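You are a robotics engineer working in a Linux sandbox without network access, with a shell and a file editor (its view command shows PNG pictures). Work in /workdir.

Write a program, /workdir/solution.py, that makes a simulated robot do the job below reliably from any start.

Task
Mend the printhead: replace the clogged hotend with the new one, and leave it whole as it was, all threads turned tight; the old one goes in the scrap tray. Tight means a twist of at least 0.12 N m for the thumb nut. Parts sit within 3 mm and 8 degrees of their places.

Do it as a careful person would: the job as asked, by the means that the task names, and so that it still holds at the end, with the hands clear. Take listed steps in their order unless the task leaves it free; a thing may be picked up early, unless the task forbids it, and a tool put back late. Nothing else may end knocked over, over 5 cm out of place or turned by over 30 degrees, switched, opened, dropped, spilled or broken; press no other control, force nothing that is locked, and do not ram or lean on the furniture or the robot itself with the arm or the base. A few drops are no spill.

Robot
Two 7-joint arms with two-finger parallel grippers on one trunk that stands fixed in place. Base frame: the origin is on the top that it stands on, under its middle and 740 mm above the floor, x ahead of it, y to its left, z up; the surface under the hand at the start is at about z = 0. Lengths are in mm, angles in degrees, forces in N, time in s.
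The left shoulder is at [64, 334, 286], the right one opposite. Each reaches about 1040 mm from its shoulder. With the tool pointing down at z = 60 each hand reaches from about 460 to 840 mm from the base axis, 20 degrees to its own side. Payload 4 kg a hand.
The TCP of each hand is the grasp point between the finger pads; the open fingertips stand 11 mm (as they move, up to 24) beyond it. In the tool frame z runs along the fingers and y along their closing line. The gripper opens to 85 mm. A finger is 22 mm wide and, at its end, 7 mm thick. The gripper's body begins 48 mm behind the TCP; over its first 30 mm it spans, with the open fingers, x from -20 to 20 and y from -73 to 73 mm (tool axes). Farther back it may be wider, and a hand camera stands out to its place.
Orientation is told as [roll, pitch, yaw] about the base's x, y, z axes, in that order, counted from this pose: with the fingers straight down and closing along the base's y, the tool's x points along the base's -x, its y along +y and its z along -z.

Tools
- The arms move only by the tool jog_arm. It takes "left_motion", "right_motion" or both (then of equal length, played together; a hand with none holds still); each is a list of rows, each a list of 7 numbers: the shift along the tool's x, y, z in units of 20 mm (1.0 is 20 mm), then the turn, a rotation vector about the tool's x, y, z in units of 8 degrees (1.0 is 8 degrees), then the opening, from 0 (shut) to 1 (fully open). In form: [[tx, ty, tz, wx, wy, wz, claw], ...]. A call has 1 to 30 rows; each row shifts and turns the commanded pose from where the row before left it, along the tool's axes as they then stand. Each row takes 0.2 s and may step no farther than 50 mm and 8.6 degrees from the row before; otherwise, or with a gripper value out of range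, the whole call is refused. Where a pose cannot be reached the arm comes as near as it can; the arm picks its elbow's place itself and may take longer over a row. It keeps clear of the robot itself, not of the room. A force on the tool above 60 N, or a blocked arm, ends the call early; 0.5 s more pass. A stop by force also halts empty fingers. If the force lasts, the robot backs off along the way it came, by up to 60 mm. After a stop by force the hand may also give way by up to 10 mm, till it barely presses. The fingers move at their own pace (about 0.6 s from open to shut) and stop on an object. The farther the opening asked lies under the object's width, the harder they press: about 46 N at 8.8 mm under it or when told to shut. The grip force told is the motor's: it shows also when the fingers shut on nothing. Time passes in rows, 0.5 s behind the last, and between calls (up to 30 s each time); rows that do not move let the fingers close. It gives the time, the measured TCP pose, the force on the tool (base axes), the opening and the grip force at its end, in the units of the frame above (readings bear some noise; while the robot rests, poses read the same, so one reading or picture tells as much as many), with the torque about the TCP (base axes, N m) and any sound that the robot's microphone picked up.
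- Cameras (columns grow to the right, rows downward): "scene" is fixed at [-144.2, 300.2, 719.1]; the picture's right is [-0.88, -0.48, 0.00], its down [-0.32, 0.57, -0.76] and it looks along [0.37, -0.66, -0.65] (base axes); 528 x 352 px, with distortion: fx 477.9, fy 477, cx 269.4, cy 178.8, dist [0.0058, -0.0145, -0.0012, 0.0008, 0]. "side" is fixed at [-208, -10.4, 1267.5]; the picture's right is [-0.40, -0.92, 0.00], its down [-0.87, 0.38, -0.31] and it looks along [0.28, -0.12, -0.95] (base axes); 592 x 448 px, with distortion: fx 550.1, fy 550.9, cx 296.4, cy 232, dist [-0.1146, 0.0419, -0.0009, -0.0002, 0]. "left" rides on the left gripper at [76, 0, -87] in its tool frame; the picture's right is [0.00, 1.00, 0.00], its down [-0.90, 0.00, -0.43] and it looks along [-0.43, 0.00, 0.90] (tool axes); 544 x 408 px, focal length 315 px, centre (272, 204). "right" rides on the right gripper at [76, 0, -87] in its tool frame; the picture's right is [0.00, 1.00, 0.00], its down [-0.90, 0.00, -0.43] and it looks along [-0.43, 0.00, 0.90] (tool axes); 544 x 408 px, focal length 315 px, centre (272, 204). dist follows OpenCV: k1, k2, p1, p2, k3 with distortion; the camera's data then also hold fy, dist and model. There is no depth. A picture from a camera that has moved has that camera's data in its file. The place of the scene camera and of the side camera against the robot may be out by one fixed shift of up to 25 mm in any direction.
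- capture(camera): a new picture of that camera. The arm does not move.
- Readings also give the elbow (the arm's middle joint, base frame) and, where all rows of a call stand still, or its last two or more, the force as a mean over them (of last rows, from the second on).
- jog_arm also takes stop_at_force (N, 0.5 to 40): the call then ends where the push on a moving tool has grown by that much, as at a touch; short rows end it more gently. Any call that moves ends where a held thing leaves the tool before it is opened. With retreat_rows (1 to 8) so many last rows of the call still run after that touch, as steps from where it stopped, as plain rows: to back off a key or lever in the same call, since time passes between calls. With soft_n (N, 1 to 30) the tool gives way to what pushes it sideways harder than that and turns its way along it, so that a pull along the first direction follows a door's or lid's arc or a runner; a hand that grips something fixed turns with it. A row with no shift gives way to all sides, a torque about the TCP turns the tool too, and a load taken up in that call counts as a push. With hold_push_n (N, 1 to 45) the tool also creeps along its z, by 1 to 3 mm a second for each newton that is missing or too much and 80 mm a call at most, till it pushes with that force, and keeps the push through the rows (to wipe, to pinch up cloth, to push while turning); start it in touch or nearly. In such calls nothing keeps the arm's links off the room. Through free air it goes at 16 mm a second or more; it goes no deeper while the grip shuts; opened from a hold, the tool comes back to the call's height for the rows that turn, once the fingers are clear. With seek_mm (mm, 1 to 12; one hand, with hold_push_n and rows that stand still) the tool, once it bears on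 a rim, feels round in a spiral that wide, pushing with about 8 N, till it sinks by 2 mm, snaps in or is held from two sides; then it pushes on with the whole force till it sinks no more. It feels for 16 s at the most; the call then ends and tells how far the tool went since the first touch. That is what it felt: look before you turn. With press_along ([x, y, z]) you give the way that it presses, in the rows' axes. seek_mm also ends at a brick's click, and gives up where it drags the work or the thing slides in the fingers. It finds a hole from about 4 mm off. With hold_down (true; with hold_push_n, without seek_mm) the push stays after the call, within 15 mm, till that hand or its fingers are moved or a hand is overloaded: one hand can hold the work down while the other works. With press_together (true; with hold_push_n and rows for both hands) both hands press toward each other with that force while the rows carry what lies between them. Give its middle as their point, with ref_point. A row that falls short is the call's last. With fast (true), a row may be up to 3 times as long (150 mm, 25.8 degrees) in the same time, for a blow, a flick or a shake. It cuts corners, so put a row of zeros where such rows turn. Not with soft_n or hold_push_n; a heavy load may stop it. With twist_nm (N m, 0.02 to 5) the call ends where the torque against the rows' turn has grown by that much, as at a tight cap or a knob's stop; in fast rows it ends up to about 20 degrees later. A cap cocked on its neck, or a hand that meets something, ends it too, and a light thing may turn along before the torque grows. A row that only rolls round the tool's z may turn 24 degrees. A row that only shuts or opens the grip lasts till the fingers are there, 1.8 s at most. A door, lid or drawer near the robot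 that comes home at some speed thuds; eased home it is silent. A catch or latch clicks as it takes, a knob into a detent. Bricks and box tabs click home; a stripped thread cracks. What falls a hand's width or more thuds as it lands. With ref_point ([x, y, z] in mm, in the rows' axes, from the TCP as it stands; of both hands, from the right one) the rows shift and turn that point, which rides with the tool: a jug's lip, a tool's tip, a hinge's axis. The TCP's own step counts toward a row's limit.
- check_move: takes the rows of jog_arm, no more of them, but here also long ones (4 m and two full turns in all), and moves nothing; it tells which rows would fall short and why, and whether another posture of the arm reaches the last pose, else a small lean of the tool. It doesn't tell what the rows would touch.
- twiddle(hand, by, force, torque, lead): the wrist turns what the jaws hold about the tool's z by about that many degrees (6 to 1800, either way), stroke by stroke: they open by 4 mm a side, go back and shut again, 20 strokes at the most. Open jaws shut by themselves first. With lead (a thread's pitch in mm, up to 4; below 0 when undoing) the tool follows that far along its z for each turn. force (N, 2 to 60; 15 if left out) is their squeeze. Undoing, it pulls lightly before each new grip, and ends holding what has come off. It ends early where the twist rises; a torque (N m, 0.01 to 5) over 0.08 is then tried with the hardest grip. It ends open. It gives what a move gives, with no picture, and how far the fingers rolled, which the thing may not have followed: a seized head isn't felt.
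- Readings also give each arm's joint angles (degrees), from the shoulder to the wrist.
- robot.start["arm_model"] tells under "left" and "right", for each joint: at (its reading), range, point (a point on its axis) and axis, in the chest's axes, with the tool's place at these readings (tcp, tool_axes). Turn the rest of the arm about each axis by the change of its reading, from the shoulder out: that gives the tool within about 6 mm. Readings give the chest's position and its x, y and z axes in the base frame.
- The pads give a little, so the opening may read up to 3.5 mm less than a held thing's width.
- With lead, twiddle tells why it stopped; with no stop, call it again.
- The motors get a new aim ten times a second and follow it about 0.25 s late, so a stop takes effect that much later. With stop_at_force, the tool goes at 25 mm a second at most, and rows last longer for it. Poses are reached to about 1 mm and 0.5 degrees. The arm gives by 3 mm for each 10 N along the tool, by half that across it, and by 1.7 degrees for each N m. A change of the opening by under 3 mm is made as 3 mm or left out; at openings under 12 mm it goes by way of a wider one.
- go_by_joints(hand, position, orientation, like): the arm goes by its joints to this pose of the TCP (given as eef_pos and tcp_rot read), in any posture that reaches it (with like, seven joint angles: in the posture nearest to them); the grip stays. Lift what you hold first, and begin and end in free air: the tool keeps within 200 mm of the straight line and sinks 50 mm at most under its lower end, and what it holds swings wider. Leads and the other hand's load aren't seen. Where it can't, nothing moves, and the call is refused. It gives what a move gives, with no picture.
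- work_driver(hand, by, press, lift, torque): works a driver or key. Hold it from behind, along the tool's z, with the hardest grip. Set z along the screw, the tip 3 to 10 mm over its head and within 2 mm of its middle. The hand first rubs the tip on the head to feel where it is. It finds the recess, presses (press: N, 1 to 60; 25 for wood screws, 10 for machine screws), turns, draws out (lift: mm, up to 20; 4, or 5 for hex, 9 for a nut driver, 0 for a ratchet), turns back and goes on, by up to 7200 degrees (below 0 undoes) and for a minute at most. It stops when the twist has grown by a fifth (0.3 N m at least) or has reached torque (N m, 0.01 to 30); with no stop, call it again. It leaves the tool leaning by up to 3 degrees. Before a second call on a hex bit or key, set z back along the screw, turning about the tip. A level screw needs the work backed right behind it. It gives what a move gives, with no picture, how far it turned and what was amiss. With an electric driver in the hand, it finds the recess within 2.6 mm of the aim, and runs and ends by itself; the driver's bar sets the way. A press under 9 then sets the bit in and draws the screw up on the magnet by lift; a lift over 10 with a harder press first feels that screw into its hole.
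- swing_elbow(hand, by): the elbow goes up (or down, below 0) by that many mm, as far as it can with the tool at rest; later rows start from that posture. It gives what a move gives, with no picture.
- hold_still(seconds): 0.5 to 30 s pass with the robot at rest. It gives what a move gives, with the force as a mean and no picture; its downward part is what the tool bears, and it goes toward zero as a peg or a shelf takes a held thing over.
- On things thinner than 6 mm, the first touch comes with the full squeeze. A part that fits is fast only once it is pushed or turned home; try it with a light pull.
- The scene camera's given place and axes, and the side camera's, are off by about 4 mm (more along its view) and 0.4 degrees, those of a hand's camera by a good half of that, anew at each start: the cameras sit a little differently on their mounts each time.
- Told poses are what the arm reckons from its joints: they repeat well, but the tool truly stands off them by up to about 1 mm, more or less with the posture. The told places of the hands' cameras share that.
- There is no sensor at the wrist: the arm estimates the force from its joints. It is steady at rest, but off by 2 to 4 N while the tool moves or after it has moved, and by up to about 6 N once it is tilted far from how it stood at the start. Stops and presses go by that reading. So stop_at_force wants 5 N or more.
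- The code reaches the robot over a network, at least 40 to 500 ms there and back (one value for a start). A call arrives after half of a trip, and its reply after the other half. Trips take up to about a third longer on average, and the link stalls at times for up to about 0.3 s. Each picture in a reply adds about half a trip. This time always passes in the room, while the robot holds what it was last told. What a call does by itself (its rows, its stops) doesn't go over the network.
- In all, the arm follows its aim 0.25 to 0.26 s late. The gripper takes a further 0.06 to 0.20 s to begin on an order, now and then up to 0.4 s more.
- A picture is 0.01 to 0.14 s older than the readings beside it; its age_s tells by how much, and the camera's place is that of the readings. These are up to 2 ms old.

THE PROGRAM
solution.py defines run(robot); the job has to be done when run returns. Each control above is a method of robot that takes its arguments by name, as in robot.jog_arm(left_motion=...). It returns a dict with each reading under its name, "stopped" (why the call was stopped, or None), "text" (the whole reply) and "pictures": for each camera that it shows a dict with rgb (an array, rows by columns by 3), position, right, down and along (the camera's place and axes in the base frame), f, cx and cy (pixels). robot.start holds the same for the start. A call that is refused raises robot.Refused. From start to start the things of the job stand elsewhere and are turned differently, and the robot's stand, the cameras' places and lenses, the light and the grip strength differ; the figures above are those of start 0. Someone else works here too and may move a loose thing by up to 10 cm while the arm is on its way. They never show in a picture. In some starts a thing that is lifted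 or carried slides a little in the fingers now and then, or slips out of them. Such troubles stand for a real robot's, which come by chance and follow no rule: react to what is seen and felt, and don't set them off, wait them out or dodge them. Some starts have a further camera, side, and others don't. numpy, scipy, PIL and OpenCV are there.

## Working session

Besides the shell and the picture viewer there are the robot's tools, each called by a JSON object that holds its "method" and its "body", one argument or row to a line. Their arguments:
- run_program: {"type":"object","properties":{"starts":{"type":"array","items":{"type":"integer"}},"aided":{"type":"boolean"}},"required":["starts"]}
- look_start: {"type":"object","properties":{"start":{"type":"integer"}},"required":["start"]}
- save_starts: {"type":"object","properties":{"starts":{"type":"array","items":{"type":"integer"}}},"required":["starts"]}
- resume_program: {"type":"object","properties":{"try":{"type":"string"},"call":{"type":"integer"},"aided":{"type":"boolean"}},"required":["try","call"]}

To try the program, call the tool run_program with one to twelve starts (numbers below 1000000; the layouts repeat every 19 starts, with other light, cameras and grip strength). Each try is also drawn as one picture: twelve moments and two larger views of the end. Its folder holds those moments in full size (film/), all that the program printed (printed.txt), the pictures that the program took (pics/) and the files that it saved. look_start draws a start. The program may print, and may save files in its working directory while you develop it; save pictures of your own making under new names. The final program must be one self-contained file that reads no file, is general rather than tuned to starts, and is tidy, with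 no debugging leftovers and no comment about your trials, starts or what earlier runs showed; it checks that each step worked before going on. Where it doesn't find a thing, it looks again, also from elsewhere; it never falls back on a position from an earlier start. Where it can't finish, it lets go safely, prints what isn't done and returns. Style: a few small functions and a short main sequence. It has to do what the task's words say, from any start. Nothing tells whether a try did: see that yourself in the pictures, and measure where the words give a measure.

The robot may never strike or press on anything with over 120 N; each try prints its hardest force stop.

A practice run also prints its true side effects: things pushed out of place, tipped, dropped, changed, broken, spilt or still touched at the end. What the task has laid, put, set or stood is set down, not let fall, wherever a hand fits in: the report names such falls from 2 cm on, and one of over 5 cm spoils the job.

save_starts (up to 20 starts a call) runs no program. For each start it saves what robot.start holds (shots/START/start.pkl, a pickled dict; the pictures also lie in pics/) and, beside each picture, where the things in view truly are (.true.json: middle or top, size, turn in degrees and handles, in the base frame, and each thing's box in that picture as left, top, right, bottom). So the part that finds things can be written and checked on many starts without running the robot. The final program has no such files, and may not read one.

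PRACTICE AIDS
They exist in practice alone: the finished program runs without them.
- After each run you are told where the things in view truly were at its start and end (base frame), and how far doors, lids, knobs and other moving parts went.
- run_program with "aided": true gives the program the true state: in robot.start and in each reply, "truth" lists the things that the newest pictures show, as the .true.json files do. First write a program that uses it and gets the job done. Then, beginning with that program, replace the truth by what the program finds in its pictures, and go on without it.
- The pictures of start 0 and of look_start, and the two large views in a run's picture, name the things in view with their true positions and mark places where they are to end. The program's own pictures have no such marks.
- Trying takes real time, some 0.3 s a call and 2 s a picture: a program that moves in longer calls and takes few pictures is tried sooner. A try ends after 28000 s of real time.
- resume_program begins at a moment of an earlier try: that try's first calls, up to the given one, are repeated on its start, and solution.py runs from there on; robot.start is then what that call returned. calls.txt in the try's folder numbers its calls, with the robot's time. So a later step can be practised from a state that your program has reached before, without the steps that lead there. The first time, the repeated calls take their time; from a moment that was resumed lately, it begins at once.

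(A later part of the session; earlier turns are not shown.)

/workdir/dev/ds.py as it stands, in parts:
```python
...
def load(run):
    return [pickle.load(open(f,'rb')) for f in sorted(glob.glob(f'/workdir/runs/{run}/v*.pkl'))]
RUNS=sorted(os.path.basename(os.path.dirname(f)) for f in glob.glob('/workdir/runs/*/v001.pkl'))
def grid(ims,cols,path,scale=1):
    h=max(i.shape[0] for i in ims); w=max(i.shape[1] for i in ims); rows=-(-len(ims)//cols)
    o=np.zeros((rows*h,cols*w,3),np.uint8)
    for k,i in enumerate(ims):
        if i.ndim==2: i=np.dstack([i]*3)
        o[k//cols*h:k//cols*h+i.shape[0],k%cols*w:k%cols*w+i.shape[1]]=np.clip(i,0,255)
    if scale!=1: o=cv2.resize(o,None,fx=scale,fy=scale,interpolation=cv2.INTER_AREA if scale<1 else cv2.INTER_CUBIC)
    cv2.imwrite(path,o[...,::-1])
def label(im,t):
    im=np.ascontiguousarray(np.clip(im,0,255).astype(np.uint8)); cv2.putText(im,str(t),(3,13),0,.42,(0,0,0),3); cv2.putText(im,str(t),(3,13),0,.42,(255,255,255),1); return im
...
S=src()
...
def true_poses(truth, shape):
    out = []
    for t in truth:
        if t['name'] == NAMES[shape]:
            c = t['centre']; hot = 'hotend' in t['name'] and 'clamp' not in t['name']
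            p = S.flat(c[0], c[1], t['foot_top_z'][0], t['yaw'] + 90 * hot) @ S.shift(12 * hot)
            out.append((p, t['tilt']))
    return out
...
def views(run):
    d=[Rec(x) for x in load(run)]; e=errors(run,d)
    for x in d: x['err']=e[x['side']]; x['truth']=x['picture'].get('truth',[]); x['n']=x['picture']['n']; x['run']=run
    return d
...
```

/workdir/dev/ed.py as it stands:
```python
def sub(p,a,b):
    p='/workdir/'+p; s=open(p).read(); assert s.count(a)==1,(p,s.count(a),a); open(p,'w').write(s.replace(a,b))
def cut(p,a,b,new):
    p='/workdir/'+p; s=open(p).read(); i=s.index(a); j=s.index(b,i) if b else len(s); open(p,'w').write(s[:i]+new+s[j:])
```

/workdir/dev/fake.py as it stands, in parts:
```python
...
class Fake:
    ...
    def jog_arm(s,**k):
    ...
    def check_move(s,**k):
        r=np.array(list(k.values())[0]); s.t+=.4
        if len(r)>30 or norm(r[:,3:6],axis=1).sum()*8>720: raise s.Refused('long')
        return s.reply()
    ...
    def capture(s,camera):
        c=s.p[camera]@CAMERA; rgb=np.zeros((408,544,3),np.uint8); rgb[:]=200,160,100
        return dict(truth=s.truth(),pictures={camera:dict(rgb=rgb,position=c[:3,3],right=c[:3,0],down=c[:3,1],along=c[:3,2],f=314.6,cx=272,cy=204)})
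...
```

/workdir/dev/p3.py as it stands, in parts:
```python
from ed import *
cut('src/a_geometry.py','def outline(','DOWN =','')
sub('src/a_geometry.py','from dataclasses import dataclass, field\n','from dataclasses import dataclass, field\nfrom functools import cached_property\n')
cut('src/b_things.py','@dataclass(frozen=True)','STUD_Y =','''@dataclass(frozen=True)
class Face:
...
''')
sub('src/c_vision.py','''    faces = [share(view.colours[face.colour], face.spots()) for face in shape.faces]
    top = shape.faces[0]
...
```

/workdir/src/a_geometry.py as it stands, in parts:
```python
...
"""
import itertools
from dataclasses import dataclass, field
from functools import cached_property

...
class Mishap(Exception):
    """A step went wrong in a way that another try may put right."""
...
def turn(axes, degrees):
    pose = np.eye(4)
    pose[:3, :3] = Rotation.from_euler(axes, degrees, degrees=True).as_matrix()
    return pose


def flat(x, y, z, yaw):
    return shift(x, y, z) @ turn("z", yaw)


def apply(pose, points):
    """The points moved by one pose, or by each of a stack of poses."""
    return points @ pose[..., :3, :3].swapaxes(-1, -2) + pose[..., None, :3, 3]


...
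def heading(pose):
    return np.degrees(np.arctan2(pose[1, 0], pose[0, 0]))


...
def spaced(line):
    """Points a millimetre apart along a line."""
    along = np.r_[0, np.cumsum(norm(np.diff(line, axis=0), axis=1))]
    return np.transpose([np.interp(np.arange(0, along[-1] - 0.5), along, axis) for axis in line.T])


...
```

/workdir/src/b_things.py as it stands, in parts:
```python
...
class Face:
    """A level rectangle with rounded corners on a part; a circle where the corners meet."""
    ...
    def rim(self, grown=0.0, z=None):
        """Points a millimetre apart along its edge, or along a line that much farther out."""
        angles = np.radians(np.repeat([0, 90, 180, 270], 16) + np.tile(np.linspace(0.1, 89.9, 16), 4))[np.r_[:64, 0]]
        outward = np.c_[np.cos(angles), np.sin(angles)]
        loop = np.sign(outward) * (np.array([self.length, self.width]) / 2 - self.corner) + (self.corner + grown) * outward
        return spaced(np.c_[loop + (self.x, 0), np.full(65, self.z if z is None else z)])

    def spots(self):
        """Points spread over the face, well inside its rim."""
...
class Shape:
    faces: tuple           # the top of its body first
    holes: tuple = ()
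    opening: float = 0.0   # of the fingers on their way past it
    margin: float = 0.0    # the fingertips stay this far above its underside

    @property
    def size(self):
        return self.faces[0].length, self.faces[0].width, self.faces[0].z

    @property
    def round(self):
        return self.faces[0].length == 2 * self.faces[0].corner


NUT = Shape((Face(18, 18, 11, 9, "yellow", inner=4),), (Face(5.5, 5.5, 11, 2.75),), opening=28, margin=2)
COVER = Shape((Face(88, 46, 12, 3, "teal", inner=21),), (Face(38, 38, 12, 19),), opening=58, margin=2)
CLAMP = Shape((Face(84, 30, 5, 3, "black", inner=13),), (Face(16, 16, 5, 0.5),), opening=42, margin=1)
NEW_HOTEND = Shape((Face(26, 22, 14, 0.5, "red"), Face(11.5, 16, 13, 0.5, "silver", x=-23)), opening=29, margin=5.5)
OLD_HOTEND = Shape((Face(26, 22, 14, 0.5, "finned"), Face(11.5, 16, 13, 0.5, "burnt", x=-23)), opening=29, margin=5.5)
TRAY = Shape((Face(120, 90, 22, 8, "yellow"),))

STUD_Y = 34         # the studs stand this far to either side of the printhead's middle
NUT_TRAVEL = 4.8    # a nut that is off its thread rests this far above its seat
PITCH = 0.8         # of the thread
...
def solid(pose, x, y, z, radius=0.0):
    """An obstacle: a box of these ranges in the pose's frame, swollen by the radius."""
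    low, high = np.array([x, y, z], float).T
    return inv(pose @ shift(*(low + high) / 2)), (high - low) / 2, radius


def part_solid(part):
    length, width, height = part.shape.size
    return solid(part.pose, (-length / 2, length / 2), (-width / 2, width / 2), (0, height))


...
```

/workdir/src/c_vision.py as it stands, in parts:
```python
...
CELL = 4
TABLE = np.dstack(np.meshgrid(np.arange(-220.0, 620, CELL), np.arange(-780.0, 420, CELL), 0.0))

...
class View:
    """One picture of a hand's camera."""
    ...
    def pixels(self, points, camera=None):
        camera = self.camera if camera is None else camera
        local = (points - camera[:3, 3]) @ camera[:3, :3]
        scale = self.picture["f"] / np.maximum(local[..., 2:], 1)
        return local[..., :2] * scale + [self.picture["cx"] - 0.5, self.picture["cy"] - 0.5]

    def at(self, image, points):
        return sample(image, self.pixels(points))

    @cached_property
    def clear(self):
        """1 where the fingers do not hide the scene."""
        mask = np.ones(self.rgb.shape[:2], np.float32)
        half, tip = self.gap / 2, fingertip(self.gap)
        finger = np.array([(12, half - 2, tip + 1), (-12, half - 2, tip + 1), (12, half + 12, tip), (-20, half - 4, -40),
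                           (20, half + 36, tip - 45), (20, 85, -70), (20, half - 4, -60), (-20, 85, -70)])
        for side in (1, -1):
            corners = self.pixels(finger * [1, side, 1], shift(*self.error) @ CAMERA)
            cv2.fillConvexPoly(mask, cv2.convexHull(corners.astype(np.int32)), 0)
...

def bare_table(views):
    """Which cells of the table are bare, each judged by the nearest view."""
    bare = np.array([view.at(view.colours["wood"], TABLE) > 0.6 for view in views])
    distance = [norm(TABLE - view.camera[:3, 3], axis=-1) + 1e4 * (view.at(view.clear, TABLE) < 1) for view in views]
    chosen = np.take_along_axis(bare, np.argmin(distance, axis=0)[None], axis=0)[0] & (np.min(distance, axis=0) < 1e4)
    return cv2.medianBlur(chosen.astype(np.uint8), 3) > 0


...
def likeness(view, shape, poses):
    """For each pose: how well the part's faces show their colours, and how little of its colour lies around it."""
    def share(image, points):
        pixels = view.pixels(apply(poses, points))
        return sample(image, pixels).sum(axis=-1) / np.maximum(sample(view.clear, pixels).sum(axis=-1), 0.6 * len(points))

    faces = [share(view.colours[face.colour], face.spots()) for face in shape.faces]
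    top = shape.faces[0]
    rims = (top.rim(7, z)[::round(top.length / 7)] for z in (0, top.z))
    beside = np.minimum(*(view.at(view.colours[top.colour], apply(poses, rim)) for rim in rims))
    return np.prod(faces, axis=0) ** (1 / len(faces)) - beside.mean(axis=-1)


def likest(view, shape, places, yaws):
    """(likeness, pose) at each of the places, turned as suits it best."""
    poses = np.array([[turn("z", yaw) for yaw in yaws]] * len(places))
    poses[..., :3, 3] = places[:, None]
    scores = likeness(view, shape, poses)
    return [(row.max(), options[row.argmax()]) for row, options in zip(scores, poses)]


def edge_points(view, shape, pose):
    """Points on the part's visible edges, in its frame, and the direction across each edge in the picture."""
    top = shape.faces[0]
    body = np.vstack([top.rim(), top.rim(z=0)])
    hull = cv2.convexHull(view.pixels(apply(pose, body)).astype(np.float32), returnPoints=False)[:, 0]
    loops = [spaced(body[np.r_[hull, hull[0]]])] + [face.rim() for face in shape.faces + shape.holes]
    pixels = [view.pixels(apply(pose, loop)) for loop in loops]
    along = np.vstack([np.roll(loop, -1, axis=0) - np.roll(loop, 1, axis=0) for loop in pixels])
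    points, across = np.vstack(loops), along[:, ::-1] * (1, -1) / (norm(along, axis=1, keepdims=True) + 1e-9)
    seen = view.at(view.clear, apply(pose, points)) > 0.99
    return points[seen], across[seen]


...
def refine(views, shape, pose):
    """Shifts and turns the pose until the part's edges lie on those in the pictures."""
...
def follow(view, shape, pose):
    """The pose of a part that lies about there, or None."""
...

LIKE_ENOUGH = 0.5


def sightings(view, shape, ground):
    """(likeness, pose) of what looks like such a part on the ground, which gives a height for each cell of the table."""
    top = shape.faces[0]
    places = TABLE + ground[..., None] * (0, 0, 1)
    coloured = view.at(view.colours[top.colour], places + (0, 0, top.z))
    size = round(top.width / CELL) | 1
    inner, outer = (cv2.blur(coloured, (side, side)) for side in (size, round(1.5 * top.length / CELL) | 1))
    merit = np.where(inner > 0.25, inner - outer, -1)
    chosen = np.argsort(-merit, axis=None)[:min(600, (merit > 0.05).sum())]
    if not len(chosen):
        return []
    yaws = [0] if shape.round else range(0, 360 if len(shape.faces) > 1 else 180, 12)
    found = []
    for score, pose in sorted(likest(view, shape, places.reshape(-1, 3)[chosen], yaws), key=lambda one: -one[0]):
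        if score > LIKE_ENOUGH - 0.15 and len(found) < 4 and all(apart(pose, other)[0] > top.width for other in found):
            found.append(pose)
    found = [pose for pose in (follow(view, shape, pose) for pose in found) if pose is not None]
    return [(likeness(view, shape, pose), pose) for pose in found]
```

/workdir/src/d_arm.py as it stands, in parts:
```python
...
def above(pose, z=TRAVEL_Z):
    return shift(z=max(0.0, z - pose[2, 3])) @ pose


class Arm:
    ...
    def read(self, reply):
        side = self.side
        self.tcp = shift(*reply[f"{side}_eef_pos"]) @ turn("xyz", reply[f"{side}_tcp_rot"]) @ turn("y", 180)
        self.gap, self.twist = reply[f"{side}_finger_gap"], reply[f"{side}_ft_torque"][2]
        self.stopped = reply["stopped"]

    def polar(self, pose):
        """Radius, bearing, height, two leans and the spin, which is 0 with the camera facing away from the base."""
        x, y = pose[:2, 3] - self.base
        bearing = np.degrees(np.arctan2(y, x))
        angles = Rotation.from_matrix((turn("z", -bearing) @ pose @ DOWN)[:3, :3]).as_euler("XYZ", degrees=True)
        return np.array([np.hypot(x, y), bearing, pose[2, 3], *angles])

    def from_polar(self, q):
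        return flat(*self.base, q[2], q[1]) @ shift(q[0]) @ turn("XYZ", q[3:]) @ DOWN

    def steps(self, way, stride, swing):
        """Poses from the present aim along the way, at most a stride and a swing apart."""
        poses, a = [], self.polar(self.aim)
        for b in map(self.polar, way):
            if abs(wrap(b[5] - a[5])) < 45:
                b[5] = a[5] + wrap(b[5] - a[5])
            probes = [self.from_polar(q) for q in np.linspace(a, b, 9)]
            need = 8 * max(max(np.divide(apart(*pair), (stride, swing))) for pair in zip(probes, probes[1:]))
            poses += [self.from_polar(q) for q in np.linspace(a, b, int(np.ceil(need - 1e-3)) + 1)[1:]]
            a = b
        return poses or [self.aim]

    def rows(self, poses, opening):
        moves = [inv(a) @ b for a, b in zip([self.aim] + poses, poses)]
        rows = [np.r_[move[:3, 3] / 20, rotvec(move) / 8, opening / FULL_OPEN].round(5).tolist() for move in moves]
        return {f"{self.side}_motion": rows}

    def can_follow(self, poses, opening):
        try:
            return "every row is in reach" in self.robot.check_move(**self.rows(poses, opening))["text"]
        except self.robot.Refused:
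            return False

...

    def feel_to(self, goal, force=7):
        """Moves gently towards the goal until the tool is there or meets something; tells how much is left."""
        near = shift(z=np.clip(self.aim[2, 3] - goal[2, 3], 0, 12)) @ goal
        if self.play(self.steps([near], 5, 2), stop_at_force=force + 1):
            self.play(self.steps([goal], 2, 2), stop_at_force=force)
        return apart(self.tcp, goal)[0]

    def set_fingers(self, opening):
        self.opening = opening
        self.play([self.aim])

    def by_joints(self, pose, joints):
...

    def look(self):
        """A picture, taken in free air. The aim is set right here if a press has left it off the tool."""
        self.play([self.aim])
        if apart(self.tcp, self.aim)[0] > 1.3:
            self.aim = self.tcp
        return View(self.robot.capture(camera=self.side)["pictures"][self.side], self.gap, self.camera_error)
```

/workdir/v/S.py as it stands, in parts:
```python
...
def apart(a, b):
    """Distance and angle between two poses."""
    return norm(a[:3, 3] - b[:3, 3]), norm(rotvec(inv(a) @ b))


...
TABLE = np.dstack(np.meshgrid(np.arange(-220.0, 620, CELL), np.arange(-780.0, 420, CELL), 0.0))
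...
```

```bash
cd /workdir/dev && cat > f3.py <<'E'
from ds import *
import time
ims=[]
for r in RUNS:
    d=views(r)[:5]; V=[S.View(x['picture'],x['gap'],x['err']) for x in d]
    truth=[t for x in d for t in x['truth']]
    bare=S.bare_table(V); im=np.dstack([bare*120+40]*3).astype(np.uint8); t=time.time(); line=r[4:]
    for sh,z,col in ((S.COVER,55,(0,255,255)),(S.NEW_HOTEND,0,(255,0,0)),(S.TRAY,0,(255,255,0))):
        tp=true_poses(truth,sh); tp=tp[0][0] if tp else None; line+=' | '
        for k,v in enumerate(V):
            for sc,p in S.sightings(v,sh,np.full(S.TABLE.shape[:2],z)):
                ok=tp is not None and S.apart(p,tp)[0]<8
                line+=('%d:%.1f '%(k,sc) if ok else '[%d:%.2f %d,%d] '%(k,sc,*p[:2,3]))
                cv2.circle(im,(int((p[0,3]+220)/4),int((p[1,3]+780)/4)),3,col,-1 if ok else 1)
    print(line,'%.1fs'%(time.time()-t),flush=True); ims.append(label(im[::-1],r[4:]))
grid(ims,8,'/workdir/v/a.png')
E
python f3.py
```

```text
start0 | 2:0.8 3:0.8 4:0.8  | 0:0.7 2:1.0 3:1.0 4:0.7  | 0:0.8 1:0.7 2:1.0 3:1.0 4:0.9  2.4s
start17 | 0:0.6 1:0.8 [1:0.52 188,-332] 2:0.7 3:0.8 [4:0.67 168,-287]  | 0:0.9 [0:0.77 503,-203] 1:0.9  | 0:1.0 1:1.0  2.0s
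start2 | 2:0.8 3:0.8 4:0.8  | 0:1.0 1:0.9 2:0.9 3:1.0 4:1.0  | 0:0.9 1:0.5 2:1.0 3:0.9  2.2s
start4 | 0:0.7 1:0.8 [1:0.50 188,-338] 2:0.8 3:0.8 [4:0.64 169,-287]  | 0:1.0 1:1.0  | 0:1.0 1:1.0 [2:0.87 309,-431]  1.9s
start39 | 2:0.7 3:0.8 4:0.7  | 0:0.3 2:0.9 3:0.9 4:1.0  | 0:0.9 1:0.7 2:1.0 3:1.0 4:1.0  2.3s
start41 | 2:0.8 3:0.8 4:0.8  | 2:1.0 3:1.0  | 0:0.9 1:0.7 2:1.0 3:1.0 4:1.0  2.0s
start42 | 0:0.7 1:0.8 [1:0.38 187,-347] 2:0.8 3:0.8 [4:0.63 172,-287]  | 0:0.9 1:1.0  | 0:1.0 1:0.9 [2:0.80 309,-427] [4:0.53 -197,87] [4:0.56 -217,-118] [4:0.47 -118,-108] [4:0.54 -213,231]  2.6s
start43 | 2:0.8 3:0.8 4:0.7  | 2:1.0 3:1.0 4:0.7  | 0:0.8 1:0.6 2:1.0 3:1.0 4:1.0  2.1s
start44 | 2:0.8 3:0.8 4:0.8  | 0:1.0 2:0.9 3:0.8 4:0.9  | 0:0.7 1:0.7 2:1.0 3:1.0 4:1.0 [4:0.69 -224,147]  2.0s
start45 | 0:0.6 1:0.8 [1:0.56 186,-332] 2:0.8 3:0.8 [4:0.68 169,-285]  | 0:1.0 1:0.9  | 0:1.0 [1:0.97 213,-498] [2:0.74 222,-465]  1.6s
start46 | 2:0.8 3:0.8 4:0.8  | 0:1.0 2:1.0 3:1.0 4:0.9  | 0:0.8 1:0.8 2:1.0 3:1.0  1.8s
start47 | 2:0.7 3:0.8 4:0.7  | 0:1.0 [2:0.87 19,-166] 3:0.9  | 0:0.9 1:0.7 2:0.9 [2:0.49 -133,-288] [2:0.45 -118,-48] 3:1.0 4:1.0  2.4s
start50 | 0:0.7 1:0.8 [1:0.37 187,-351] 2:0.8 3:0.8 [4:0.65 169,-290]  | 0:0.8 1:1.0  | 0:1.0 1:0.8 [2:0.82 251,-458]  1.9s
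start51 | 2:0.8 3:0.8 4:0.8  | 0:1.0 1:0.9 2:0.9 3:0.9 4:0.9  | 0:0.9 2:1.0 [4:0.47 290,-273]  1.8s
start53 | 2:0.7 3:0.8 4:0.7  | [0:0.02 6,-228] 1:0.8 2:0.9 3:0.9  | 0:0.8 1:0.8 2:0.9 3:1.0 4:1.0  2.3s
start55 | 0:0.6 1:0.8 [1:0.43 189,-336] 2:0.8 3:0.8 [4:0.50 169,-279]  | [0:0.82 9,-443] [0:0.53 513,-202] 1:0.9  | 0:1.0 1:0.9  1.7s
```

View /workdir/v/a.png

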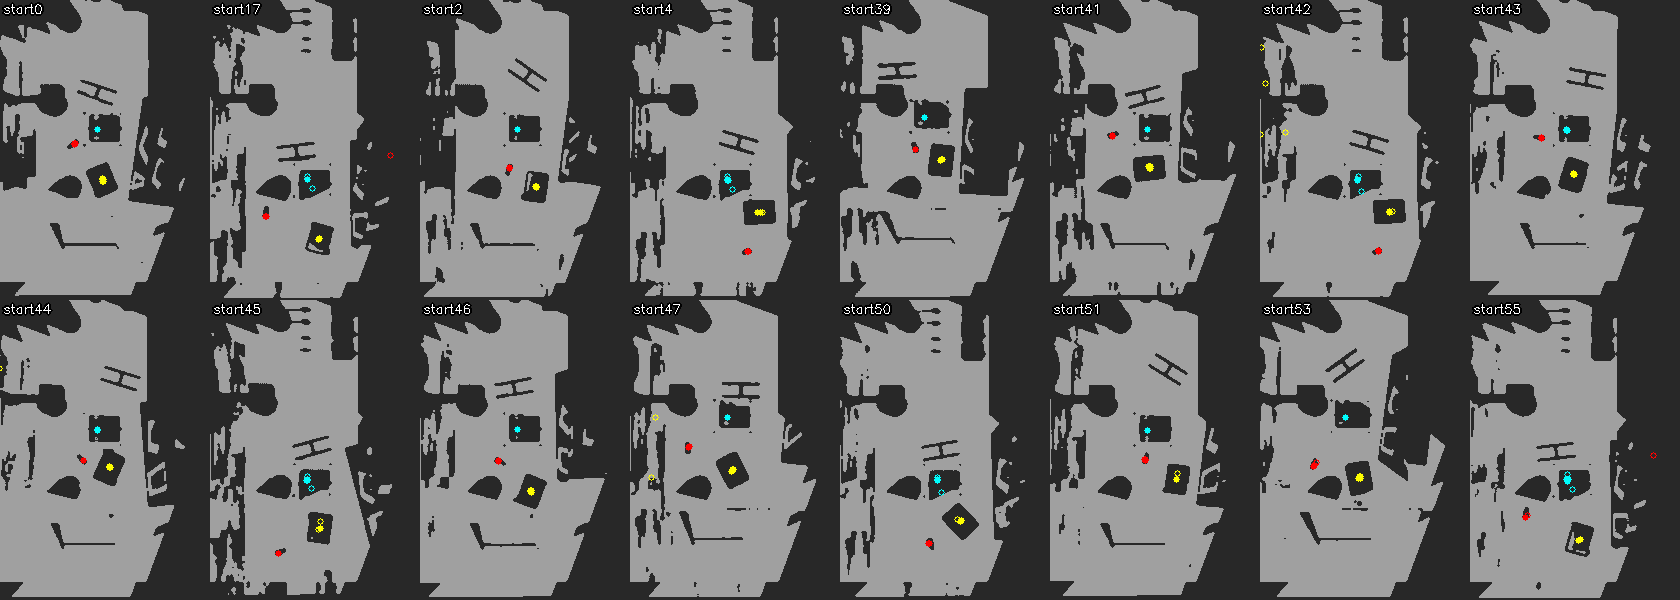

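```bash
cd /workdir/runs && ls 014_start39 | grep -v '^v' ; grep -n -B8 -A6 "fell short" 014_start39/log.txt | cut -c1-260 | head -40; grep -n -B6 -A2 "fell short" 014_start44/log.txt | cut -c1-260 | head -24;  grep -n -B6 -A2 "fell short" 014_start46/log.txt | cut -c1-260 | head -24; head -5 014_start39/calls.txt | cut -c1-300; grep -c . 014_start39/calls.txt; grep -ih "short" 014_start*/calls.txt | cut -c1-300 | head
```

```text
calls.txt
film
film.png
log.txt
pics
printed.txt
solution.py
326- 425.9      jog l 6 {'stop_at_force': 7} [185.0, -231.7, 33.4] [0.1, -0.1, 84.1] g 22.0 41.7 F [-1.4, 2.8, 4.1] T 0.12 q [57, 59, -40, 76, 40, 58, -8]  
327- 427.3      jog l 1  [185.0, -231.6, 33.3] [0.1, -0.2, 84.1] g 28.8 0.1 F [-1.0, 1.8, -0.6] T 0.15 q [57, 59, -40, 76, 40, 59, -8]  
328- 428.7      jog l 3  [185.1, -230.7, 125.8] [0.1, -0.1, 84.2] g 28.8 0.1 F [-1.8, -0.2, 0.7] T 0.18 q [56, 52, -43, 71, 35, 69, -5]  
329- 429.6      jog l 1  [184.7, -230.8, 125.3] [0.1, -0.2, 84.1] g 28.8 0.1 F [-1.6, -0.3, 0.3] T 0.18 q [57, 52, -43, 71, 35, 69, -5]  
330- 429.6    pic 22 new[80, -166, 7]/-160/0 clamp[-99, -137, 3]/-90/0 cover[264, 128, 6]/-90/0 nut[128, 72, 6]/-83/0 nut[184, 72, 6]/82/0 clo[187, -219, 11]/174/0 tray[186, -220, 11]/-96/0
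331- 429.6 > bring new hotend seat_places {'fitted': True}
332- 429.6 > pick new hotend (0.0 0.0 29.4 y0.0 t0) (0.0 0.0 29.4 y0.0 t0) 
333- 431.4      jog l 4  [137.5, -208.7, 125.6] [0.1, -0.2, 95.7] g 28.8 0.0 F [1.5, 1.0, -0.5] T 0.11 q [60, 48, -41, 79, 33, 64, -21]  
334: 431.4 < pick !! the left arm did not arrive (it fell short) | new[80, -166, 7]/-160/0 clamp[-99, -137, 3]/-90/0 cover[264, 128, 6]/-90/0 nut[128, 72, 6]/-83/0 nut[184, 72, 6]/82/0 clo[187, -219, 11]/174/0 tray[186, -220, 11]/-96/0
335- 431.4 > recover new hotend 
336- 432.3      jog l 1  [137.4, -208.7, 125.5] [0.1, -0.2, 95.6] g 28.8 0.0 F [1.8, 0.8, -0.5] T 0.1 q [60, 48, -41, 79, 33, 64, -21]  
337- 432.3 > search new hotend 
338- 432.3     chk (row 1: the arm would meet the other arm; short by 44.0 mm and 0.0 degrees; another postur
339- 432.3     chk (row 1: the arm would meet the other arm; short by 44.0 mm and 0.0 degrees; another postur
340- 437.8      jog l 20  [147.3, -209.3, 169.3] [0.2, 0.2, 179.9] g 59.6 0.1 F [-1.6, 0.2, -0.6] T 0.04 q [68, 40, -22, 76, 16, 65, -92]  
357- 525.1      jog l 3  [214.1, -259.8, 125.7] [0.1, 0.3, 65.0] g 28.8 0.0 F [-0.1, 0.3, 0.1] T -0.11 q [54, 59, -52, 62, 44, 76, 14]  
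358- 526.2      jog l 1  [214.1, -259.8, 125.1] [0.1, 0.2, 65.0] g 28.8 0.1 F [0.1, 0.5, 0.3] T -0.09 q [54, 59, -52, 62, 44, 76, 14]  
359- 526.2    pic 25 new[105, -215, 7]/-136/0 cover[104, 89, 6]/-90/0 nut[168, 23, 6]/83/0 nut[224, 24, 6]/83/0 clo[221, -248, 11]/155/0 tray[219, -249, 11]/-115/0
360- 526.2 > bring new hotend seat_places {'fitted': True}
361- 526.2 > pick new hotend (-5.2 0.0 31.3 y0.0 t15) (-5.2 0.0 31.3 y0.0 t15) 
362- 529.2      jog l 9  [158.2, -242.1, 124.6] [-4.8, 5.8, 100.5] g 28.8 0.1 F [-1.0, -0.1, 0.9] T 0.02 q [60, 50, -43, 78, 43, 63, -32]  
363: 529.2 < pick !! the left arm did not arrive (it fell short) | new[105, -215, 7]/-136/0 cover[104, 89, 6]/-90/0 nut[168, 23, 6]/83/0 nut[224, 24, 6]/83/0 clo[221, -248, 11]/155/0 tray[219, -249, 11]/-115/0
364- 529.2 > recover new hotend 
365- 530.1      jog l 1  [158.1, -242.2, 124.6] [-4.8, 5.8, 100.4] g 28.8 0.0 F [-0.6, -0.6, 1.1] T 0.02 q [60, 50, -43, 78, 43, 63, -32]  
346- 528.8      jog l 6 {'stop_at_force': 7} [88.3, -220.9, 32.6] [0.0, 21.9, 156.3] g 28.8 0.2 F [-0.9, -0.6, 1.3] T 0.1 q [86, 50, -20, 92, 54, 47, -116]  
347- 530.3      jog l 1  [88.2, -220.9, 32.8] [0.0, 21.9, 155.8] g 22.0 39.6 F [-0.6, -1.3, 1.3] T 0.09 q [86, 50, -20, 92, 54, 47, -116]  
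348- 534.9      jog l 19 {'stop_at_force': 9} [87.5, -219.6, 126.5] [0.0, 21.9, 155.8] g 22.0 39.5 F [-0.6, -0.3, -0.9] T 0.1 q [83, 41, -24, 89, 46, 56, -106]  
349- 536.0      jog l 1 {'stop_at_force': 8} [87.4, -219.7, 126.8] [0.0, 21.9, 155.8] g 22.0 39.9 F [-0.5, -0.8, -0.7] T 0.09 q [83, 41, -24, 89, 46, 56, -106]  
350- 536.0 > put seat_places  
351- 538.0      jog l 21  [88.6, -218.7, 126.1] [-0.7, 21.7, 154.0] g 22.0 39.5 F [-0.7, -0.9, -1.4] T 0.09 q [83, 41, -25, 89, 47, 56, -104]  
352: 538.0 < put !! the left arm did not arrive (it fell short) | new[105, -226, 101]/64/1 clamp[263, 88, 3]/-90/0 cover[300, 192, 6]/-90/0 nut[268, 19, 6]/172/0 nut[276, -217, 6]/82/0 clo[224, -346, 11]/-66/0 tray[224, -346, 11]/-111/0
353- 538.0 > recover new hotend 
354- 539.1      jog l 1  [88.6, -218.8, 126.4] [-0.7, 21.7, 154.0] g 22.0 40.5 F [-0.8, -1.0, -1.3] T 0.1 q [83, 41, -25, 89, 47, 56, -104]  
1 0.8 s jog_arm
2 1.7 s jog_arm
3 1.8 s check_move
4 6.7 s jog_arm
5 7.6 s jog_arm
657
```

```bash
cd /workdir/runs && grep -h "chk" 014_start*/log.txt | sed 's/^ *[0-9.]* *//' | sed 's/[0-9.]\+/N/g' | sort | uniq -c | sort -rn | head -12; grep -n "^ *[0-9.]* [<>]" 014_start53/log.txt | cut -c1-200 | head -70
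```

```text
     92 chk (row N: the arm would meet the other arm; short by N mm and N degrees; another postu
     55 chk (row N: the arm would meet the robot's body; short by N mm and N degrees; no clear po
     55 chk (row N: the arm would meet the robot's body; short by N mm and N degrees; another po
     29 chk (row N: the arm would meet the robot's body; short by N mm and N degrees; another pos
     26 chk (row N: the arm would meet the other arm; short by N mm and N degrees; another postur
     16 chk (row N: the arm would meet the other arm; short by N mm and N degrees; another post
     10 chk (row N: the arm would meet the robot's body; short by N mm and N degrees; another 
     10 chk (row N: joint N at its end (N is at the shoulder); short by N mm and N degrees; anoth
      7 chk (row N: the arm would meet the robot's body; short by N mm and N degrees; no clear p
      7 chk (row N: the arm would meet the other arm; short by N mm and N degrees; no clear pos
      6 chk (row N: the arm would meet the other arm; short by N mm and N degrees; no clear postu
      6 chk (row N: joint N at its end (N is at the shoulder); short by N mm and N degrees; no cl
1:   0.0 > take_stock 
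27:  38.5 > bring left thumb nut free_places 
28:  38.5 > unscrew left thumb nut 
29:  38.5 > reach_for left thumb nut 
39:  50.8 > stroke left thumb nut  {'limit': 0.8}
41:  53.9 < stroke 180.00000000000009 | nut[120, -16, 73]/91/0 nut[120, -84, 72]/-90/0
46:  61.2 > stroke left thumb nut  {'limit': 0.8}
48:  64.1 < stroke 180.00000000000009 | nut[120, -16, 73]/-85/0 nut[120, -84, 72]/-90/0
53:  71.9 > stroke left thumb nut  {'limit': 0.8}
55:  74.8 < stroke 180.00000000000009 | nut[120, -16, 74]/97/0 nut[120, -84, 72]/-90/0
60:  82.3 > stroke left thumb nut  {'limit': 0.8}
62:  85.3 < stroke 180.00000000000009 | nut[120, -16, 74]/-83/0 nut[120, -84, 72]/-90/0
67:  92.6 > stroke left thumb nut  {'limit': 0.8}
69:  95.5 < stroke 180.00000000000009 | nut[120, -16, 74]/98/0 nut[120, -84, 72]/-90/0
74: 102.9 > stroke left thumb nut  {'limit': 0.8}
76: 105.8 < stroke 180.00000000000009 | nut[120, -16, 75]/-82/0 nut[120, -84, 72]/-90/0
81: 113.9 > stroke left thumb nut  {'limit': 0.8}
83: 116.8 < stroke 180.00000000000009 | nut[120, -16, 75]/98/0 nut[120, -84, 72]/-90/0
88: 124.2 > stroke left thumb nut  {'limit': 0.8}
90: 127.1 < stroke 180.00000000000009 | nut[120, -16, 76]/-81/0 nut[120, -84, 72]/-90/0
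95: 134.7 > stroke left thumb nut  {'limit': 0.8}
97: 137.7 < stroke 180.00000000000009 | nut[120, -16, 76]/99/0 nut[120, -84, 72]/-90/0
102: 145.5 > stroke left thumb nut  {'limit': 0.8}
104: 148.4 < stroke 180.00000000000009 | nut[120, -16, 76]/-81/0 nut[120, -84, 72]/-90/0
109: 155.9 > stroke left thumb nut  {'limit': 0.8}
111: 158.9 < stroke 180.00000000000009 | nut[120, -16, 77]/99/0 nut[120, -84, 72]/-90/0
116: 166.5 > stroke left thumb nut  {'limit': 0.8}
118: 169.4 < stroke 180.00000000000009 | nut[120, -16, 77]/-81/1 nut[120, -84, 72]/-90/0
126: 179.7 > put free_places  
132: 183.4 > set_down (152.0 72.0 26.1 y-157.5 t0)  
139: 193.0 > bring right thumb nut free_places 
140: 193.0 > unscrew right thumb nut 
141: 193.0 > reach_for right thumb nut 
151: 206.0 > stroke right thumb nut  {'limit': 0.8}
153: 209.0 < stroke 180.0 | nut[152, 71, 6]/-78/0 nut[120, -84, 73]/84/0
158: 215.9 > stroke right thumb nut  {'limit': 0.8}
160: 218.9 < stroke 180.0 | nut[152, 71, 6]/-78/0 nut[120, -84, 73]/-95/0
165: 225.7 > stroke right thumb nut  {'limit': 0.8}
167: 228.6 < stroke 180.0 | nut[152, 71, 6]/-78/0 nut[120, -84, 74]/84/0
172: 235.4 > stroke right thumb nut  {'limit': 0.8}
174: 238.3 < stroke 180.0 | nut[152, 71, 6]/-78/0 nut[120, -84, 74]/-96/0
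179: 245.7 > stroke right thumb nut  {'limit': 0.8}
181: 248.6 < stroke 180.0 | nut[152, 71, 6]/-78/0 nut[120, -84, 74]/84/0
186: 256.5 > stroke right thumb nut  {'limit': 0.8}
188: 259.4 < stroke 180.0 | nut[152, 71, 6]/-78/0 nut[120, -84, 75]/-95/0
193: 267.0 > stroke right thumb nut  {'limit': 0.8}
195: 269.9 < stroke 180.0 | nut[152, 71, 6]/-78/0 nut[120, -84, 75]/84/0
200: 277.8 > stroke right thumb nut  {'limit': 0.8}
202: 280.7 < stroke 180.0 | nut[152, 71, 6]/-78/0 nut[120, -84, 76]/-96/0
207: 288.3 > stroke right thumb nut  {'limit': 0.8}
209: 291.2 < stroke 180.0 | nut[152, 71, 6]/-78/0 nut[120, -84, 76]/83/0
214: 299.1 > stroke right thumb nut  {'limit': 0.8}
216: 302.0 < stroke 180.0 | nut[152, 71, 6]/-78/0 nut[120, -84, 76]/-97/0
221: 309.1 > stroke right thumb nut  {'limit': 0.8}
223: 312.1 < stroke 180.0 | nut[152, 71, 6]/-78/0 nut[120, -84, 77]/83/0
228: 319.7 > stroke right thumb nut  {'limit': 0.8}
230: 322.6 < stroke 180.0 | nut[152, 71, 6]/-78/0 nut[120, -84, 77]/-97/0
235: 329.8 > stroke right thumb nut  {'limit': 0.8}
237: 332.7 < stroke 180.0 | nut[152, 71, 6]/-78/0 nut[120, -84, 78]/83/0
245: 343.8 > put free_places  
251: 349.2 > set_down (208.0 72.0 26.1 y-112.5 t0)  
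258: 358.7 > bring fan cover free_places 
259: 358.7 > pick fan cover (0.0 0.0 23.7 y180.0 t0) (0.0 0.0 23.7 y180.0 t0) 
269: 372.3 > put free_places  
275: 377.0 > set_down (-100.0 -136.0 23.7 y-90.0 t0)  
282: 386.8 > bring hotend clamp free_places 
301: 403.1 > pick hotend clamp (0.0 0.0 24.6 y0.0 t0) (0.0 0.0 24.6 y0.0 t0) 
311: 421.3 > put free_places  
328: 421.3 < put !! no place suits this hold on the hotend clamp | new[-2, -231, 7]/163/0 clamp[120, -50, 103]/-90/0 cover[-100, -136, 6]/-90/0 nut[152, 71, 6]/-78/0 nut[208, 70, 6]/172/0 clo[108, -50
329: 421.3 > recover hotend clamp 
```

```bash
cd /workdir && python - <<'E'
import json,glob
for lay in range(19):
    T={}
    for f in glob.glob(f'shots/{lay}/pics/*.true.json'):
        for t in json.load(open(f))['things']: T[t['name']]=t
    if lay==0: print(T['leaflet']); print(list(T))
    g=lambda n: (T[n]['centre'][:2],T[n]['yaw']) if n in T else None
    print(lay,'leaf',g('leaflet'),T['leaflet'].get('size'),'head',g('fan cover'),'tray',g('scrap tray'),'new',g('new hotend'),'rest',g('parts rest'))
E
ls runs/010_start20 | head -30; cat dev/lay.py
```

```text
{'name': 'leaflet', 'centre': [416.0, -192.0, 133.0], 'size': [420.0, 193.0, 265.0], 'yaw': -98.0, 'tilt': 0, 'foot_top_z': [0.0, 265.0], 'box': [0, 53, 371, 337]}
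['new hotend', 'fan cover', 'thumb nut', 'clogged hotend', 'scrap', 'leaflet', 'scrap tray', 'parts rest']
0 leaf ([416.0, -192.0], -98.0) [420.0, 193.0, 265.0] head ([170.0, -100.0], -90.0) tray ([190.0, -301.0], -68.0) new ([70.0, -163.0], -57.0) rest ([169.0, 47.0], -108.0)
1 leaf ([364.0, -152.0], -93.0) [420.0, 193.0, 265.0] head ([120.0, -50.0], -90.0) tray ([186.0, -219.0], -96.0) new ([80.0, -166.0], -160.0) rest None
2 leaf ([453.0, -106.0], -98.0) [420.0, 193.0, 265.0] head ([170.0, -100.0], -90.0) tray ([243.0, -329.0], -98.0) new ([133.0, -262.0], -17.0) rest ([210.0, 115.0], -125.0)
3 leaf ([397.0, -92.0], -92.0) [420.0, 193.0, 265.0] head ([170.0, -100.0], -90.0) tray None new ([39.0, -120.0], 112.0) rest None
4 leaf ([503.0, -329.0], -89.0) [420.0, 193.0, 265.0] head ([170.0, -300.0], -90.0) tray ([298.0, -430.0], 4.0) new ([241.0, -589.0], -69.0) rest None
5 leaf ([446.0, -200.0], -97.0) [420.0, 193.0, 265.0] head ([170.0, -100.0], -90.0) tray None new ([56.0, -130.0], -94.0) rest ([249.0, 103.0], -101.0)
6 leaf ([450.0, -194.0], -85.0) [420.0, 193.0, 265.0] head ([170.0, -100.0], -90.0) tray None new ([105.0, -215.0], -136.0) rest ([263.0, 103.0], -107.0)
7 leaf ([465.0, -355.0], -75.0) [420.0, 193.0, 265.0] head ([170.0, -300.0], -90.0) tray ([220.0, -494.0], 82.0) new ([66.0, -590.0], 110.0) rest None
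8 leaf ([418.0, -86.0], -89.0) [420.0, 193.0, 265.0] head ([170.0, -100.0], -90.0) tray ([224.0, -346.0], -111.0) new ([105.0, -229.0], 66.0) rest None
9 leaf ([499.0, -33.0], -96.0) [420.0, 193.0, 265.0] head ([170.0, -50.0], -90.0) tray None new ([14.0, -178.0], 10.0) rest None
10 leaf ([488.0, -154.0], -95.0) [420.0, 193.0, 265.0] head ([170.0, -100.0], -90.0) tray ([243.0, -268.0], -121.0) new ([69.0, -165.0], -95.0) rest ([267.0, 52.0], -63.0)
11 leaf ([414.0, -75.0], -79.0) [420.0, 193.0, 265.0] head ([120.0, -50.0], -90.0) tray ([212.0, -247.0], -92.0) new ([21.0, -169.0], -67.0) rest None
12 leaf ([485.0, -326.0], -88.0) [420.0, 193.0, 265.0] head ([170.0, -300.0], -90.0) tray ([266.0, -465.0], -47.0) new ([141.0, -564.0], 17.0) rest None
13 leaf ([485.0, -207.0], -97.0) [420.0, 193.0, 265.0] head ([170.0, -100.0], -90.0) tray ([286.0, -298.0], -98.0) new ([163.0, -208.0], 162.0) rest None
14 leaf ([482.0, -350.0], -89.0) [420.0, 193.0, 265.0] head ([170.0, -300.0], -90.0) tray ([298.0, -440.0], 113.0) new ([31.0, -541.0], -134.0) rest ([259.0, -156.0], -76.0)
15 leaf ([373.0, -25.0], -98.0) [420.0, 193.0, 265.0] head ([120.0, -50.0], -90.0) tray None new ([-2.0, -231.0], 163.0) rest None
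16 leaf ([467.0, -143.0], -105.0) [420.0, 193.0, 265.0] head ([170.0, -100.0], -90.0) tray None new ([0.0, -209.0], 65.0) rest None
17 leaf ([436.0, -354.0], -90.0) [420.0, 193.0, 265.0] head ([170.0, -300.0], -90.0) tray ([216.0, -538.0], -105.0) new ([3.0, -434.0], 171.0) rest None
18 leaf ([481.0, -163.0], -92.0) [420.0, 193.0, 265.0] head ([170.0, -100.0], -90.0) tray ([260.0, -281.0], -73.0) new ([155.0, -289.0], -166.0) rest ([259.0, 80.0], -125.0)
calls.txt
film
film.png
h1.pkl
h2.pkl
h3.pkl
pics
printed.txt
s1.pkl
s2.pkl
s3.pkl
s4.pkl
solution.py
import json, numpy as np, glob
for s in range(19):
    T={}
    for f in glob.glob(f'shots/{s}/pics/*.true.json'):
        for t in json.load(open(f))['things']: T[t['name']]=t
    g=lambda n:(tuple(int(v) for v in T[n]['centre'][:2])+(int(T[n]['yaw']),)) if n in T else None
    print(s,'head',g('fan cover'),'new',g('new hotend'),'tray',g('scrap tray'),'leaf',g('leaflet'),'rest',g('parts rest'))
```

```bash
cd /workdir && cp -r src v/src_before_vision && python - <<'E'
import sys; sys.path.insert(0,'dev')
from ed import *
# ---- things
sub('src/a_geometry.py','import itertools\n','import itertools\nfrom contextlib import suppress\n')
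sub('src/a_geometry.py','from functools import cached_property','from functools import cached_property, partial')
sub('src/b_things.py','''    margin: float = 0.0    # the fingertips stay this far above its underside
''','''    margin: float = 0.0    # the fingertips stay this far above its underside
    slack: float = 0.0     # if the hand comes down to within this of its seat, it has gone in
''')
cut('src/b_things.py','NUT = Shape(','TRAY = Shape','''NUT = Shape((Face(18, 18, 11, 9, "yellow", inner=4),), (Face(5.5, 5.5, 11, 2.75),), opening=28, margin=2, slack=5.5)
COVER = Shape((Face(88, 46, 12, 3, "teal", inner=21),), (Face(38, 38, 12, 19),), opening=58, margin=2, slack=12)
CLAMP = Shape((Face(84, 30, 5, 3, "black", inner=13),), (Face(16, 16, 5, 0.5),), opening=42, margin=1, slack=12)
NEW_HOTEND, OLD_HOTEND = (
    Shape((Face(26, 22, 14, 0.5, sink), Face(11.5, 16, 13, 0.5, block, x=-23)), opening=29, margin=5.5, slack=1.5)
    for sink, block in (("red", "silver"), ("finned", "burnt")))
''')
sub('src/b_things.py','''def part_solid(part):
    length, width, height = part.shape.size
    return solid(part.pose, (-length / 2, length / 2), (-width / 2, width / 2), (0, height))
''','''def part_solid(part, top=None):
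    length, width, height = part.shape.size
    return solid(part.pose, (-length / 2, length / 2), (-width / 2, width / 2), (0, top or height))
''')
# ---- vision
sub('src/c_vision.py','np.arange(-220.0, 620, CELL), np.arange(-780.0, 420, CELL), 0.0))','np.arange(-140.0, 480, CELL), np.arange(-740.0, 420, CELL), 0.0))\nLIKE_ENOUGH = 0.5')
sub('src/c_vision.py','''

LIKE_ENOUGH = 0.5


def sightings''','''

def sightings''')
sub('src/c_vision.py','''    @cached_property
    def colours(self):''','''    def silhouette(self, shape, pose, grown=0.0):
        """The corners of a part's outline in this picture, in the part's frame."""
        body = np.vstack([shape.faces[0].rim(grown, z) for z in (0, shape.size[2])])
        return body[cv2.convexHull(self.pixels(apply(pose, body)).astype(np.float32), returnPoints=False)[:, 0]]

    def ignore(self, part):
        corners = self.pixels(apply(part.pose, self.silhouette(part.shape, part.pose, grown=3)))
        cv2.fillConvexPoly(self.clear, corners.clip(-1e4, 1e4).astype(np.int32), 0)
        vars(self).pop("colours", None)

    @cached_property
    def colours(self):''')
sub('src/c_vision.py','''    top = shape.faces[0]
    body = np.vstack([top.rim(), top.rim(z=0)])
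    hull = cv2.convexHull(view.pixels(apply(pose, body)).astype(np.float32), returnPoints=False)[:, 0]
    loops = [spaced(body[np.r_[hull, hull[0]]])] + [face.rim() for face in shape.faces + shape.holes]
''','''    corners = view.silhouette(shape, pose)
    loops = [spaced(np.vstack([corners, corners[:1]]))] + [face.rim() for face in shape.faces + shape.holes]
''')
sub('src/c_vision.py','''def bare_table(views):''','''def wide(cells, size):
    """Those of the table's cells that make up patches at least this wide."""
    return cv2.morphologyEx(cells.astype(np.uint8), cv2.MORPH_OPEN, np.ones((size // CELL | 1,) * 2)) > 0


def distance_from(cells):
    return cv2.distanceTransform((~cells).astype(np.uint8), cv2.DIST_L2, 5) * CELL


def bare_table(views):''')
sub('src/c_vision.py','return cv2.medianBlur(chosen.astype(np.uint8), 3) > 0','return wide(cv2.medianBlur(chosen.astype(np.uint8), 3), 36)')
cut('src/c_vision.py','def likest(','def edge_points','')
cut('src/c_vision.py','def sightings(',None,'''def sightings(view, shape, ground):
    """Poses of what looks like such a part. The ground gives its height on each cell of the table, or nan."""
    top = shape.faces[0]
    places = TABLE + np.nan_to_num(ground)[..., None] * (0, 0, 1)
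    coloured = view.at(view.colours[top.colour], places + (0, 0, top.z))
    inner, outer = (cv2.blur(coloured, (round(size / CELL) | 1,) * 2) for size in (top.width, 1.5 * top.length))
    merit = np.where((inner > 0.25) & np.isfinite(ground), inner - outer, 0)
    places = places.reshape(-1, 3)[np.argsort(-merit, axis=None)[:np.clip((merit > 0.05).sum(), 1, 600)]]
    yaws = [0] if shape.round else range(0, 180 if shape.symmetric else 360, 12)
    poses = np.tile([turn("z", yaw) for yaw in yaws], (len(places), 1, 1))
    poses[:, :3, 3] = np.repeat(places, len(yaws), axis=0)
    scores, found = likeness(view, shape, poses), []
    while len(found) < 4 and scores.max() > LIKE_ENOUGH - 0.15:
        best = poses[scores.argmax()]
        found.append(follow(view, shape, best))
        scores[norm(poses[:, :3, 3] - best[:3, 3], axis=1) < top.width] = 0
    return [pose for pose in found if pose is not None]


def sight(views, shape, ground):
    """The pose on which the pictures agree best, or None."""
    poses = [pose for view in views for pose in sightings(view, shape, ground)]
    if not poses:
        return None
    scores = np.array([likeness(view, shape, np.array(poses)) for view in views])
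    best = (np.maximum(scores, 0) ** 2).sum(axis=0).argmax()
    showing = [view for view, score in zip(views, scores[:, best]) if score > LIKE_ENOUGH]
    return refine(showing, shape, poses[best]) if showing else None


def find_head(views):
    """The printhead's pose: the fan cover gives its place, the extruder hides the wood on one side of it."""
    cover = sight(views, COVER, np.full(TABLE.shape[:2], COVER_SEAT))
    if cover is None:
        return None
    extruder = Face(36, 36, 80, 3, x=70).spots()
    return min((flat(*cover[:2, 3], 0, heading(cover) + yaw) for yaw in (90, -90)),
               key=lambda head: sum(view.at(view.colours["wood"], apply(head, extruder)).sum() for view in views))
''')
sub('src/b_things.py','''        return self.faces[0].length == 2 * self.faces[0].corner
''','''        return self.faces[0].length == 2 * self.faces[0].corner

    @property
    def symmetric(self):
        return len(self.faces) == 1
''')
sub('src/b_things.py','''NUT_TRAVEL = 4.8 ''','''HOTEND_SEAT, CLAMP_SEAT, COVER_SEAT, NUT_SEAT = 36, 50, 55, 67   # heights above the table
NUT_TRAVEL = 4.8 ''')
# ---- arm
cut('src/d_arm.py','    def steps(self','        poses, a = []','''    def steps(self, way, stride=35, swing=8.3):
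        """Poses from the present aim along the way, at most a stride and a swing apart."""
''')
cut('src/d_arm.py','    def can_follow(','    def feel_to(','''    def can_follow(self, way, opening):
        poses = self.steps(way)
        poses = poses[::-(len(poses) // 31 + 1)][::-1]
        try:
            return "every row is in reach" in self.robot.check_move(**self.rows(poses, opening))["text"]
        except self.robot.Refused:
            return False

    def play(self, poses, **options):
        """Runs through the poses; tells whether that went to the end."""
        for first in range(0, len(poses), 30):
            chunk = poses[first:first + 30]
            self.read(self.robot.jog_arm(**self.rows(chunk, self.opening), **options))
            if self.stopped or np.any(np.greater(apart(self.tcp, chunk[-1]), (7, 4))):
                self.aim = self.tcp
                return False
            self.aim = chunk[-1]
        return True

    def move(self, goal):
        """A short move through free air."""
        if not self.play(self.steps([goal])):
            raise Mishap(f"the {self.side} arm did not arrive ({self.stopped or 'it fell short'})")

    def route(self, goal, opening):
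        """A way up, across and down to the goal that keeps clear of the robot, or None."""
        start, end = above(self.aim), above(goal)
        high = max(start[2, 3], end[2, 3])
        by_hub = [self.from_polar(np.r_[self.hub, self.polar(pose)[2:]]) for pose in (start, end)]
        inward, outward = (self.from_polar(np.r_[self.hub[0], self.polar(pose)[1:]]) for pose in (start, end))
        ways = ([above(start, high), above(end, high), end], [start, *by_hub, end],
                [start, inward, *by_hub, outward, end])
        return next((way for way in ways if self.can_follow(way + [goal], opening)), None)

    def approach(self, goal, opening=None):
        """Goes to the goal or, if that lies low, to the travel height over it."""
        opening = self.opening if opening is None else opening
        for _ in range(3):
            way = self.route(goal, opening)
            if way is None:
                break
            self.opening = opening
            if self.play(self.steps(way)):
                return
            if self.stopped:
                raise Mishap(f"the {self.side} arm was stopped ({self.stopped})")
        raise Mishap(f"the {self.side} arm finds no way")

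''')
sub('src/d_arm.py','''    def set_fingers(self, opening):
        self.opening = opening
        self.play([self.aim])
''','''    def settle(self):
        """Rests for a moment, free of any load, and sets the aim right if a press has left it off the tool."""
        self.play([self.aim])
        if apart(self.tcp, self.aim)[0] > 1.2:
            self.aim = self.tcp

    def open(self, opening):
        self.opening = opening
        self.settle()

    def shut(self):
        self.opening = 0
        self.play([self.aim])
''')
cut('src/d_arm.py','    def look(self):',None,'''    def look(self):
        self.settle()
        return View(self.robot.capture(camera=self.side)["pictures"][self.side], self.gap, self.camera_error)
''')
E
python - <<'E'
import numpy as np
for n in (1,30,31,45,61,62,93,120):
    p=list(range(n)); q=p[::-(n//31+1)][::-1]; print(n,len(q),q[0],q[-1])
E
```

```text
1 1 0 0
30 30 0 29
31 16 0 30
45 23 0 44
61 31 0 60
62 21 1 61
93 24 0 92
120 30 3 119
```

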